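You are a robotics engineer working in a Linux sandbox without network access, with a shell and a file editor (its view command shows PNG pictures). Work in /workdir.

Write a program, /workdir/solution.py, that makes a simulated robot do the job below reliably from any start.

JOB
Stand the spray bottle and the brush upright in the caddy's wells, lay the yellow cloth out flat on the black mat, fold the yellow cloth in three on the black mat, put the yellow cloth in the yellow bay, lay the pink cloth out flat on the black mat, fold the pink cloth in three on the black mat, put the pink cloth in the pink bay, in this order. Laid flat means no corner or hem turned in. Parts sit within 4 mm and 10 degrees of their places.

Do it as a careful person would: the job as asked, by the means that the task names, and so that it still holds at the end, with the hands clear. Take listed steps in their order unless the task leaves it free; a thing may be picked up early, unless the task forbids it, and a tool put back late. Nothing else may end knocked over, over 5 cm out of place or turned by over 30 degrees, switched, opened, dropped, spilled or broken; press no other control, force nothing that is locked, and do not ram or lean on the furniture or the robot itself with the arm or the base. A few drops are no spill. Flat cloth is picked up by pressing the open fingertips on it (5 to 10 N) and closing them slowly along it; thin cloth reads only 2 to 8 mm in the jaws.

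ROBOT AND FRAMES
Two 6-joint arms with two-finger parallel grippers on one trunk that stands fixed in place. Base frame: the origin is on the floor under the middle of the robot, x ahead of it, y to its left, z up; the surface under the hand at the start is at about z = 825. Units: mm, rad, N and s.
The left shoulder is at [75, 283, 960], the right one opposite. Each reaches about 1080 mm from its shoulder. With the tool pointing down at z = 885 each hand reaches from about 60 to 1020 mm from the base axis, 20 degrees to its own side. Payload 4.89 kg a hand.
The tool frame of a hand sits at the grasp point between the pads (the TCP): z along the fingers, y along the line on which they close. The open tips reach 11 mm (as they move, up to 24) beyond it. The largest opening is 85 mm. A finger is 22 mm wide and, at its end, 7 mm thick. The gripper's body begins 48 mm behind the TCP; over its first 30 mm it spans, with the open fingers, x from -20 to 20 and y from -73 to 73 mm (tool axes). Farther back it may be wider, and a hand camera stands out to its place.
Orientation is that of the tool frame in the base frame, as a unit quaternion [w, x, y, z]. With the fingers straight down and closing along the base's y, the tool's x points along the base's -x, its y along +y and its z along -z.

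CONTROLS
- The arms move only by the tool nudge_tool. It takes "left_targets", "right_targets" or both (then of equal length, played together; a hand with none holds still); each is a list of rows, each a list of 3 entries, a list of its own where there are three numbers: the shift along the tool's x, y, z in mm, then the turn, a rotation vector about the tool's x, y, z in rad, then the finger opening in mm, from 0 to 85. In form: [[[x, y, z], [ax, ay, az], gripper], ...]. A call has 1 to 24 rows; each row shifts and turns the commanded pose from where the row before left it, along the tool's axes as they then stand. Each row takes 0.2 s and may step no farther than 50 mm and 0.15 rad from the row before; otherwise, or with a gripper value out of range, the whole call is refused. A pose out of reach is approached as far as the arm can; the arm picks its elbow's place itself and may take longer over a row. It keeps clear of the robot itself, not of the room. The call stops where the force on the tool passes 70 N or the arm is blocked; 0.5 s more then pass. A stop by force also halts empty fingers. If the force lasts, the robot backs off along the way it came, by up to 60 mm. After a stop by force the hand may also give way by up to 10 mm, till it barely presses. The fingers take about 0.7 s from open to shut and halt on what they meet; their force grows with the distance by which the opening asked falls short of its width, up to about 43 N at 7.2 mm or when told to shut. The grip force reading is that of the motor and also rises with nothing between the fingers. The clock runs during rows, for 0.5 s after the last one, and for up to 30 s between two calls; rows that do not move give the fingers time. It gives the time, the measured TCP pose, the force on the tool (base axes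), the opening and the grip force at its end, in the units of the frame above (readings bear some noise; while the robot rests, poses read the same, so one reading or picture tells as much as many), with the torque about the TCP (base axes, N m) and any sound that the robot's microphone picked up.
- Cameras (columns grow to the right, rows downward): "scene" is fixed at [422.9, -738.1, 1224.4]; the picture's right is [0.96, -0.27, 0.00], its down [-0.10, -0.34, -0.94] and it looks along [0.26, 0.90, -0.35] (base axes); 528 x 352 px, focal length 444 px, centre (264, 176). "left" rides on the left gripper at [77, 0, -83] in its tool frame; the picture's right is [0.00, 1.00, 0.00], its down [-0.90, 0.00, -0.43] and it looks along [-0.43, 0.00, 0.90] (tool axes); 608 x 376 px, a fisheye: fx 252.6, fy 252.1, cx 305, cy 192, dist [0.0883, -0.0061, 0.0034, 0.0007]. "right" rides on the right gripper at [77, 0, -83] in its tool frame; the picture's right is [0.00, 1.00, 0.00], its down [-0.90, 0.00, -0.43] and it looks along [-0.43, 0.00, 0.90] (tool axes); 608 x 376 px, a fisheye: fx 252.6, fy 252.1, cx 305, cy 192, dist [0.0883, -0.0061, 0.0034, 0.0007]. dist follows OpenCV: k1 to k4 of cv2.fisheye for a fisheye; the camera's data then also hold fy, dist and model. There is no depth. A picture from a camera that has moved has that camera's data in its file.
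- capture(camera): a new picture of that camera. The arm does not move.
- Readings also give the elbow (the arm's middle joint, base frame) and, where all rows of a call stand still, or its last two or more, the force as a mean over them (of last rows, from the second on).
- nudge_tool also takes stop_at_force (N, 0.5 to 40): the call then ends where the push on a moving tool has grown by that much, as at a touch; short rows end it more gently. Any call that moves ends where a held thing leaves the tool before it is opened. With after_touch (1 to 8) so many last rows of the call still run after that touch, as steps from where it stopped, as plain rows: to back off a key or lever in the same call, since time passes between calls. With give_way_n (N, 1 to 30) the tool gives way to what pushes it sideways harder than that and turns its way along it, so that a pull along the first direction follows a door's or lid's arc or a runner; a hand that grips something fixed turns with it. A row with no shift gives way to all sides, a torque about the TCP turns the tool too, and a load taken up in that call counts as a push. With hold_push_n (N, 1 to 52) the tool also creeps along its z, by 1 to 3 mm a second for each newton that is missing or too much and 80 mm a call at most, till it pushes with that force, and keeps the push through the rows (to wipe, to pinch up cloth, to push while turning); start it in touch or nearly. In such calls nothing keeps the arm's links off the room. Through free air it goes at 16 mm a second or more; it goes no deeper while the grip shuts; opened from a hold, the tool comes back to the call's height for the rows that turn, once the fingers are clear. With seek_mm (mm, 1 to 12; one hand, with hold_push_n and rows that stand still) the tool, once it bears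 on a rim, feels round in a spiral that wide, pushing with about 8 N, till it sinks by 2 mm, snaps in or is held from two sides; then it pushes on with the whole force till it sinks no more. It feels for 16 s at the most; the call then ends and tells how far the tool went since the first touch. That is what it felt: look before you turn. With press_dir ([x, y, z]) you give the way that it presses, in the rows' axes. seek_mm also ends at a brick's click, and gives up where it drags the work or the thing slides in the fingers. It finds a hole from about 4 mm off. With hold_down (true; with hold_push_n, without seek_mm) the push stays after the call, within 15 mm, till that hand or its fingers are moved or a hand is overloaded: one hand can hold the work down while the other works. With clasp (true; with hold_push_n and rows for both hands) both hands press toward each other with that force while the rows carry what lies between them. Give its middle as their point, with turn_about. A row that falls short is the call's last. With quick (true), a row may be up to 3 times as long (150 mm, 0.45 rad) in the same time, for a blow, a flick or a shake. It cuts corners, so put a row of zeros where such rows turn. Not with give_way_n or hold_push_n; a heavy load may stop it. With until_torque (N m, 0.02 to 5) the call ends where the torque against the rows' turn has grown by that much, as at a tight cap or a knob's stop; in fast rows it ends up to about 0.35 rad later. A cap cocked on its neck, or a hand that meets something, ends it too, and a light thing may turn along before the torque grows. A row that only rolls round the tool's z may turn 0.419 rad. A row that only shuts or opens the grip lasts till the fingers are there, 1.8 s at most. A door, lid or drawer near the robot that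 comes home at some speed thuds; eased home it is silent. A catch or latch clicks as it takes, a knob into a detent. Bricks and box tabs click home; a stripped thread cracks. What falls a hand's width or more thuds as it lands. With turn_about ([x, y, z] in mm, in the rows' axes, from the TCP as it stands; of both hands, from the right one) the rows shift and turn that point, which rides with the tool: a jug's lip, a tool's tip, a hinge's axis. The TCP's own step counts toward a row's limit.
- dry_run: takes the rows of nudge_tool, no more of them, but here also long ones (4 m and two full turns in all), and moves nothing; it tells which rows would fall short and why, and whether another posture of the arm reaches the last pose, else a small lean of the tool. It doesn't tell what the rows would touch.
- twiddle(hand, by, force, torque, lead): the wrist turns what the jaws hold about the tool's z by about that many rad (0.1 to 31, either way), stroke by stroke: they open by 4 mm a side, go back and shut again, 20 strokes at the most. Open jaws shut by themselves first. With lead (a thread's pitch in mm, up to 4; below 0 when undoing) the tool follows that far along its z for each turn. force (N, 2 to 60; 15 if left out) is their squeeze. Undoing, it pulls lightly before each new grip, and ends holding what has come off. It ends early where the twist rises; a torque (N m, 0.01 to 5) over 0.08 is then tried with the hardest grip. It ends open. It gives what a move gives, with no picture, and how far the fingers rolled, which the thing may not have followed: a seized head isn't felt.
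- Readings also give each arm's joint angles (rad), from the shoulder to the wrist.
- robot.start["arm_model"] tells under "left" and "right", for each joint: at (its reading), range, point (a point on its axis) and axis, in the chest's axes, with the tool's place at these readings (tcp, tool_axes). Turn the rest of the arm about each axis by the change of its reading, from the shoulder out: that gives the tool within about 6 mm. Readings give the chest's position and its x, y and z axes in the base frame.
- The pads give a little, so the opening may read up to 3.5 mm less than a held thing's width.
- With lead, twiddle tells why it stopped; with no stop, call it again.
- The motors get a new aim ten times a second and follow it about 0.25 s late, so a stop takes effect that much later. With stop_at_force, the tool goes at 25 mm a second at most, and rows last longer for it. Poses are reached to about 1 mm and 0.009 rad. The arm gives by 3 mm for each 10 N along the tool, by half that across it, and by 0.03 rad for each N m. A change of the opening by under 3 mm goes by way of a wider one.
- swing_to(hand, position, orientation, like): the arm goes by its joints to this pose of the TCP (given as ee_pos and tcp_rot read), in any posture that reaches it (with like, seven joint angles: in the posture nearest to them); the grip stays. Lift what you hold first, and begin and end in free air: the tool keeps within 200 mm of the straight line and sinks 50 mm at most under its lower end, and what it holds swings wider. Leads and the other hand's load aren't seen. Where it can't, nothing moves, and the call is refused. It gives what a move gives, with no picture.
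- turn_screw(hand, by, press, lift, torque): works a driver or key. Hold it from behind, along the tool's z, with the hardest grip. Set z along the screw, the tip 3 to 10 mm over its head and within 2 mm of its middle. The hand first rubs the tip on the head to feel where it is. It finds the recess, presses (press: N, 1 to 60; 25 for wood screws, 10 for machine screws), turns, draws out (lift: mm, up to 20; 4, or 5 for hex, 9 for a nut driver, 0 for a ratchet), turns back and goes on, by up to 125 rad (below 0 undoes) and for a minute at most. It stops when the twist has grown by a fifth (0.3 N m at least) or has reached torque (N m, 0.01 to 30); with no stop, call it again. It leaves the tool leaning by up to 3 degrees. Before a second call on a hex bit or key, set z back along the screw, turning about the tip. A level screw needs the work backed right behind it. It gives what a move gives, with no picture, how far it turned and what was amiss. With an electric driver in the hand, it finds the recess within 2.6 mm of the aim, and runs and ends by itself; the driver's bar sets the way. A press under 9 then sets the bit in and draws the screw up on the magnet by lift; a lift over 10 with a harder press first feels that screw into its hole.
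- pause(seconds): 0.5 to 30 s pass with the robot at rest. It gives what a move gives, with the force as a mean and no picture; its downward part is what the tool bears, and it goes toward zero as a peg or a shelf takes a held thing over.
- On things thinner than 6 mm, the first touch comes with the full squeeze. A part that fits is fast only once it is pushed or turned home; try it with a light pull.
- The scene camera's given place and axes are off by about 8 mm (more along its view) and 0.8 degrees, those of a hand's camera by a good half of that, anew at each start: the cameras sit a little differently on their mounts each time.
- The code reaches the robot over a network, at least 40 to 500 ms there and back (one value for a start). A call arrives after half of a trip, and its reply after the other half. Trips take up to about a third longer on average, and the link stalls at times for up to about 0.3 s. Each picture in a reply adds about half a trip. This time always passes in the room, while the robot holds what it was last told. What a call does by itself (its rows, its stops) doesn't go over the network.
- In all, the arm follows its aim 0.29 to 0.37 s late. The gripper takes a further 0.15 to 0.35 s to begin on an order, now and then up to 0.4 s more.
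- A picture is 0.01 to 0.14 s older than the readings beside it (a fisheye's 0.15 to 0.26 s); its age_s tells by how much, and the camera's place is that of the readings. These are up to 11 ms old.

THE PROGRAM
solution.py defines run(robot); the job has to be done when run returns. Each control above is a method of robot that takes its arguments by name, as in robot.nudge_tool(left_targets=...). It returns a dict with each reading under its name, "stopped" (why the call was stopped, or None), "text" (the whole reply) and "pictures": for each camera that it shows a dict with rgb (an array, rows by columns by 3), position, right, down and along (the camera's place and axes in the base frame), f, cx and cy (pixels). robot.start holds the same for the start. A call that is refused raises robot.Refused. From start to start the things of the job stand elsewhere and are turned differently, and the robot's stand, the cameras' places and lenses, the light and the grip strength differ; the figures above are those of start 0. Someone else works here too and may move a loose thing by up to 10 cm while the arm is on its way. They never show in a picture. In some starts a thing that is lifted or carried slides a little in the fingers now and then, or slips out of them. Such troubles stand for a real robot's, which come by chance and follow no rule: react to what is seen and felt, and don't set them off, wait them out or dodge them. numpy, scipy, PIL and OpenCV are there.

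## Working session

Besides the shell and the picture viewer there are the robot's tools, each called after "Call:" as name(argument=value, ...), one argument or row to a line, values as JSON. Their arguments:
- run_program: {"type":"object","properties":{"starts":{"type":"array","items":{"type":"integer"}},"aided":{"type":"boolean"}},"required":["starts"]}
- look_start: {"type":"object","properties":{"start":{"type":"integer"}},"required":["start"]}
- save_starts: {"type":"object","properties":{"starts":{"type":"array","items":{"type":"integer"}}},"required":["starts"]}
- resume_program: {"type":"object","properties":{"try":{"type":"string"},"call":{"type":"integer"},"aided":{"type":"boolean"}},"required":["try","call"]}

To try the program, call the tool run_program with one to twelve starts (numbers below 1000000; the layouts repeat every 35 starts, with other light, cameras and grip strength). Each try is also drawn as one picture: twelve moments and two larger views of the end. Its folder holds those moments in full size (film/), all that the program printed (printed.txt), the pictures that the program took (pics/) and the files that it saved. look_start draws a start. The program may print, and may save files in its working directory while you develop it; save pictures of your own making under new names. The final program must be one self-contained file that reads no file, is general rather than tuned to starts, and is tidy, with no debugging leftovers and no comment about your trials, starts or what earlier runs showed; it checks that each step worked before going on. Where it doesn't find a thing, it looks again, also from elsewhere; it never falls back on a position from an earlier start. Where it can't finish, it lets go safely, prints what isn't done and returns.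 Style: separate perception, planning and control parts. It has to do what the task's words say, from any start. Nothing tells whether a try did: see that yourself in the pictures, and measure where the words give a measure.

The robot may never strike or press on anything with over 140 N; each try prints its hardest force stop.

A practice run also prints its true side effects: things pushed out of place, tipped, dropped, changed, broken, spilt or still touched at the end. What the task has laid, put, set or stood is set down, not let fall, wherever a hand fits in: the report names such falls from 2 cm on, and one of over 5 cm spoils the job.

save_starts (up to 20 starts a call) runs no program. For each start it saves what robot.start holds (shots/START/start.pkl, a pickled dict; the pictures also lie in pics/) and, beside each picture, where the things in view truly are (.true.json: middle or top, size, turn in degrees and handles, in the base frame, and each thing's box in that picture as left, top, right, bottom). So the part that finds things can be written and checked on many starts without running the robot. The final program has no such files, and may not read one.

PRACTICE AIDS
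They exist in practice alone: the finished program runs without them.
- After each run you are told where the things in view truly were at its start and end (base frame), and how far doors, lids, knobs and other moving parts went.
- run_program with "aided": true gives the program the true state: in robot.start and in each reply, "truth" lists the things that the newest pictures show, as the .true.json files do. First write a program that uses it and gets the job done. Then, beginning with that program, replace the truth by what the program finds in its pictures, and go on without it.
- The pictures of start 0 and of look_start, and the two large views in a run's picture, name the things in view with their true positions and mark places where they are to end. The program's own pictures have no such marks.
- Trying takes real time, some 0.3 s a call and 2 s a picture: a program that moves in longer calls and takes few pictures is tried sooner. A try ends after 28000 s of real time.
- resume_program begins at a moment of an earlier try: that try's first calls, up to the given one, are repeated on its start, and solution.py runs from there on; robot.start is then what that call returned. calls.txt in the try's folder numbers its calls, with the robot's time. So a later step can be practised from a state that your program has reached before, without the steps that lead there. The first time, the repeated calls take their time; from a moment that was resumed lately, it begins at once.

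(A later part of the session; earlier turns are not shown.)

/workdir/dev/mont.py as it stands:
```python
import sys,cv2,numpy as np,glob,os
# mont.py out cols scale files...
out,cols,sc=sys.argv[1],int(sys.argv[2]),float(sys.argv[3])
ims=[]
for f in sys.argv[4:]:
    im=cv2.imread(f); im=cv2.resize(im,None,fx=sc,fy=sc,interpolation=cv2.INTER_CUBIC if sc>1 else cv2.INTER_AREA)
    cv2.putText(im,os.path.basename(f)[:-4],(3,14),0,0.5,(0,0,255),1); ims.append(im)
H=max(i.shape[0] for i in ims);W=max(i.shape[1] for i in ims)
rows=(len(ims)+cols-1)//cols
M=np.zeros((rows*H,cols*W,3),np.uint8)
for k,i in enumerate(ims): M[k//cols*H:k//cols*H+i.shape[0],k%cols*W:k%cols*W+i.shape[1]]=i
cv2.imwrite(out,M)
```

View /tmp/a.jpg

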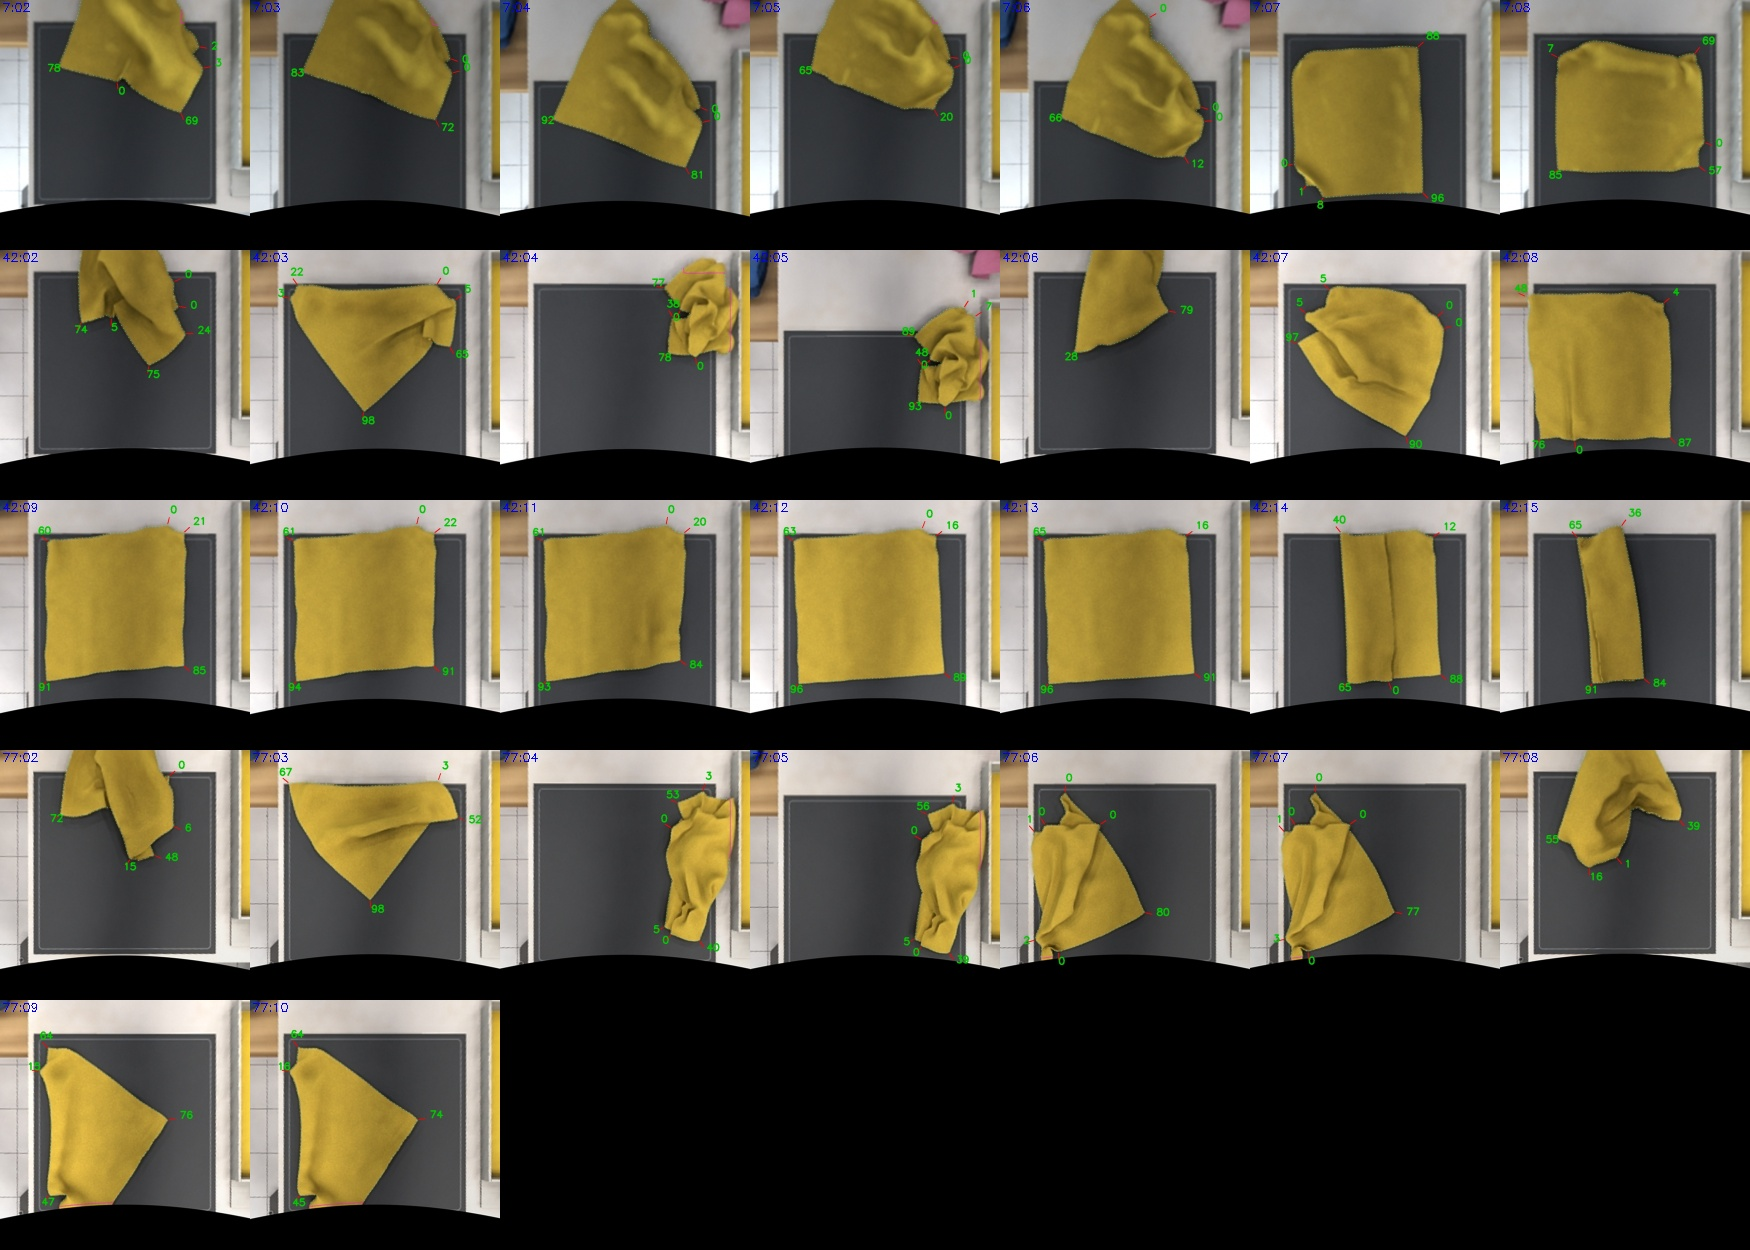

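View /tmp/b.jpg

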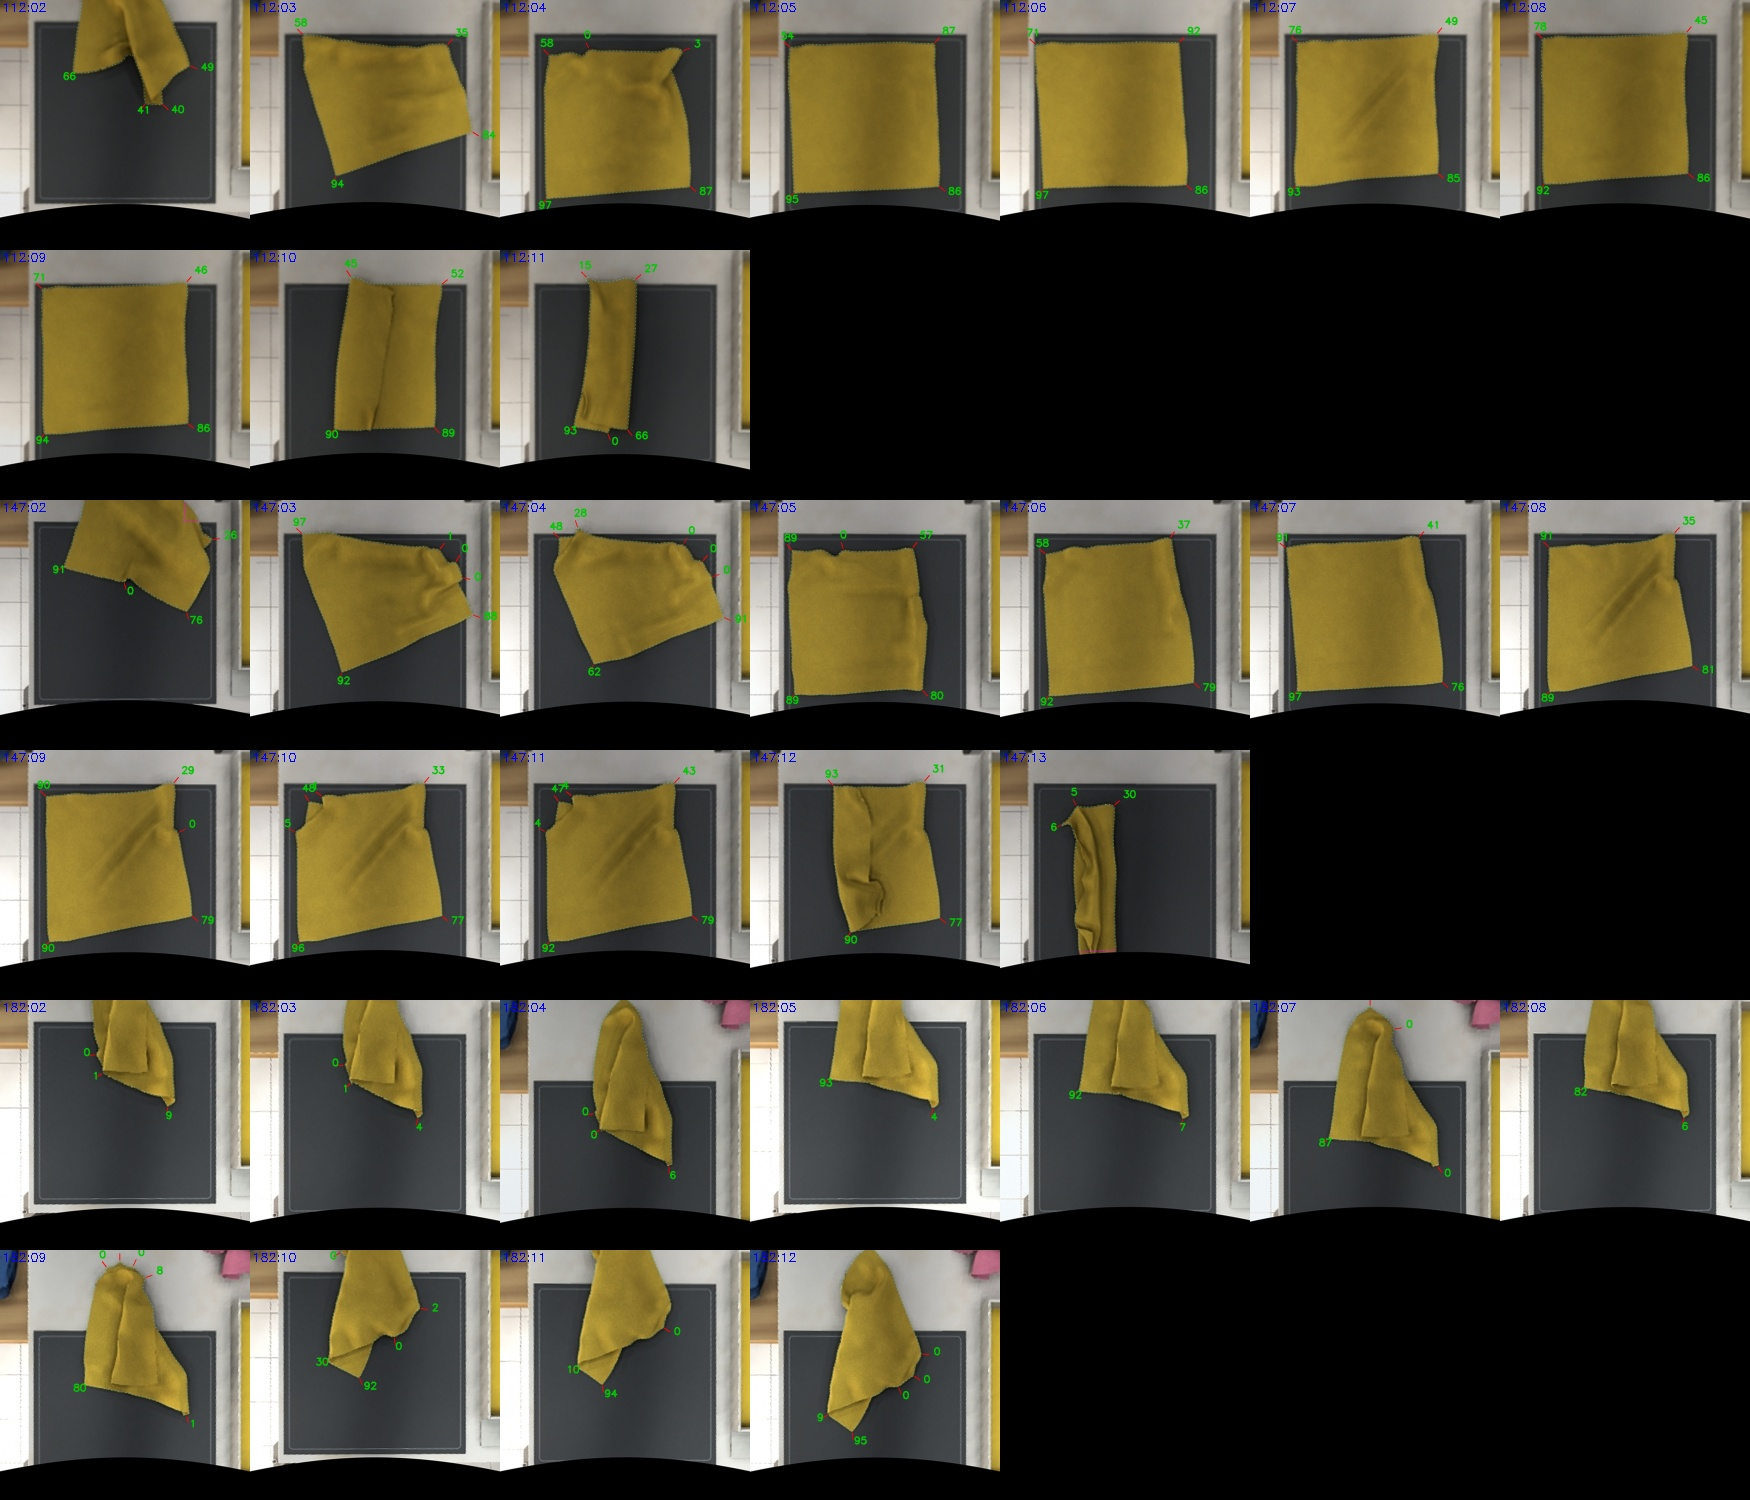

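```bash
cd /workdir; nproc; free -g | head -2; which gcc cc g++ clang; ls runs/013_start7 | head -30; sed -n 1,5p runs/013_start7/calls.txt | cut -c1-300; grep -n "hold_push" runs/013_start7/follow.txt | head -20
```

```text
2
               total        used        free      shared  buff/cache   available
Mem:               3           0           3           0           0           3
calls.txt
film
film.png
follow.txt
log.txt
pics
printed.txt
s01_l_off.jpg
s02_l_off.jpg
s03_r_off.jpg
s04_l_off.jpg
s05_r_off.jpg
s06_l_off.jpg
s07_r_off.jpg
s08_l_off.jpg
s09_r_off.jpg
solution.py
top_01.jpg
top_02.jpg
top_03.jpg
top_04.jpg
top_05.jpg
top_06.jpg
top_07.jpg
top_08.jpg
1 6.1 s nudge_tool
2 6.4 s capture
3 11.5 s nudge_tool
4 11.8 s capture
5 15.0 s nudge_tool
12:38.7 left err [-0.7 -0.4 -2.5] askew 0.006 laststep 0 F [-1.3  1.4  6.7] {'hold_push_n': 7.0} False
18:58.4 left err [-0.1 -0.1 -3.8] askew 0.005 laststep 4 F [-0.9 -1.6  4.1] {'hold_push_n': 3.0} False
19:62.2 left err [-0.  -0.6 -0.2] askew 0.003 laststep 0 F [-0.8 -0.8  4. ] {'hold_push_n': 3.0} False
29:82.2 left err [ 0.4 -0.2 -1.4] askew 0.002 laststep 0 F [-0.9  1.3  7.7] {'hold_push_n': 7.0} False
30:82.2 right err [ 1.2 -0.9 -1.4] askew 0.004 laststep 0 F [ 0.3 -2.6  6.1] {'hold_push_n': 7.0} False
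47:108.3 left err [-0.1 -0.2 -2.4] askew 0.006 laststep 0 F [-0.6  0.7  6.9] {'hold_push_n': 7.0} False
48:108.3 right err [ 0.8 -0.8 -1.5] askew 0.004 laststep 0 F [ 0.7 -1.9  6.3] {'hold_push_n': 7.0} False
58:123.1 left err [ 0.6  0.1 -1.4] askew 0.006 laststep 4 F [-0.4 -1.   2.4] {'hold_push_n': 3.0} False
59:126.9 left err [-0.  -0.6 -0.3] askew 0.011 laststep 0 F [-0.2 -2.   5.2] {'hold_push_n': 3.0} False
70:147.0 left err [ 0.3 -0.3 -1.2] askew 0.003 laststep 0 F [ 1.7 -0.9  8.6] {'hold_push_n': 7.0} False
71:147.0 right err [ 0.6 -0.2 -0.7] askew 0.008 laststep 0 F [ 0.4 -2.1  7.1] {'hold_push_n': 7.0} False
82:162.0 left err [-0.3 -0.3  0.2] askew 0.006 laststep 4 F [ 0.5 -1.5  2.9] {'hold_push_n': 3.0} False
83:162.0 right err [-1.2  0.5 -0.7] askew 0.005 laststep 4 F [-2.1  0.6  3.9] {'hold_push_n': 3.0} False
84:165.8 left err [ 0.1 -0.2 -3. ] askew 0.005 laststep 0 F [-0.6 -0.3  1.5] {'hold_push_n': 3.0} False
85:165.8 right err [ 0.3 -0.4  0.9] askew 0.006 laststep 0 F [-0.4  0.9  0.6] {'hold_push_n': 3.0} False
94:181.6 left err [ 2.  -0.3 -0.4] askew 0.007 laststep 0 F [2.7 1.2 7.4] {'hold_push_n': 7.0} False
95:181.6 right err [ 1.2 -1.3 -1.4] askew 0.003 laststep 0 F [ 0.6 -3.3  6.7] {'hold_push_n': 7.0} False
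106:196.5 left err [-0.5  0.1  0.7] askew 0.006 laststep 4 F [-0.6 -1.3  4.6] {'hold_push_n': 3.0} False
107:196.5 right err [-0.1 -0.8 -1.7] askew 0.006 laststep 4 F [-2.5  0.4  4.7] {'hold_push_n': 3.0} False
108:200.3 left err [ 0.2  0.6 -0. ] askew 0.007 laststep 0 F [ 0.3 -2.1  2.3] {'hold_push_n': 3.0} Falsewhich: no gcc in (/usr/local/sbin:/usr/local/bin:/usr/sbin:/usr/bin:/sbin:/bin)
which: no cc in (/usr/local/sbin:/usr/local/bin:/usr/sbin:/usr/bin:/sbin:/bin)
which: no g++ in (/usr/local/sbin:/usr/local/bin:/usr/sbin:/usr/bin:/sbin:/bin)
which: no clang in (/usr/local/sbin:/usr/local/bin:/usr/sbin:/usr/bin:/sbin:/bin)
```

```bash
cd /workdir; python3 dev/mont.py /tmp/a.jpg 6 0.95 runs/013_start42/s*_{pre,iron,brush,drag,tip,flip,carry}*.jpg runs/013_start112/s*_{pre,iron,brush,tip,flip,carry}*.jpg 2>/dev/null; ls runs/013_start42/s*.jpg runs/013_start112/s*.jpg | xargs -n1 basename | tr '\n' ' '
```

```text
s01_l_off.jpg s02_r_off.jpg s03_l_off.jpg s04_r_off.jpg s05_l_pre12.jpg s06_l_tip.jpg s07_l_pre5.jpg s08_l_tip.jpg s09_l_pre8.jpg s10_l_iron.jpg s11_l_pre7.jpg s12_l_brush.jpg s13_l_flip.jpg s14_r_flip.jpg s15_l_off.jpg s16_r_off.jpg s17_l_flip.jpg s18_r_flip.jpg s19_l_off.jpg s20_r_off.jpg s21_l_carry.jpg s22_r_carry.jpg s23_l_off.jpg s24_r_off.jpg s01_l_off.jpg s02_r_off.jpg s03_r_off.jpg s04_l_off.jpg s05_l_off.jpg s06_r_off.jpg s07_l_off.jpg s08_r_off.jpg s09_l_pre21.jpg s10_l_iron.jpg s11_l_pre14.jpg s12_l_brush.jpg s13_r_pre10.jpg s14_r_drag.jpg s15_r_pre21.jpg s16_r_tip.jpg s17_l_flip.jpg s18_r_flip.jpg s19_l_off.jpg s20_r_off.jpg s21_l_flip.jpg s22_r_flip.jpg s23_l_off.jpg s24_r_off.jpg s25_l_carry.jpg s26_r_carry.jpg s27_l_off.jpg s28_r_off.jpg 
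```

```bash
cd /workdir; python3 dev/mont.py /tmp/a.jpg 7 0.85 runs/013_start112/s*.jpg runs/013_start7/s0[2-5]*.jpg; python3 dev/mont.py /tmp/b.jpg 3 0.8 runs/013_start{42,112,147}/bay.jpg; cat runs/013_start7/printed.txt | head
```

```text
(no output)
```

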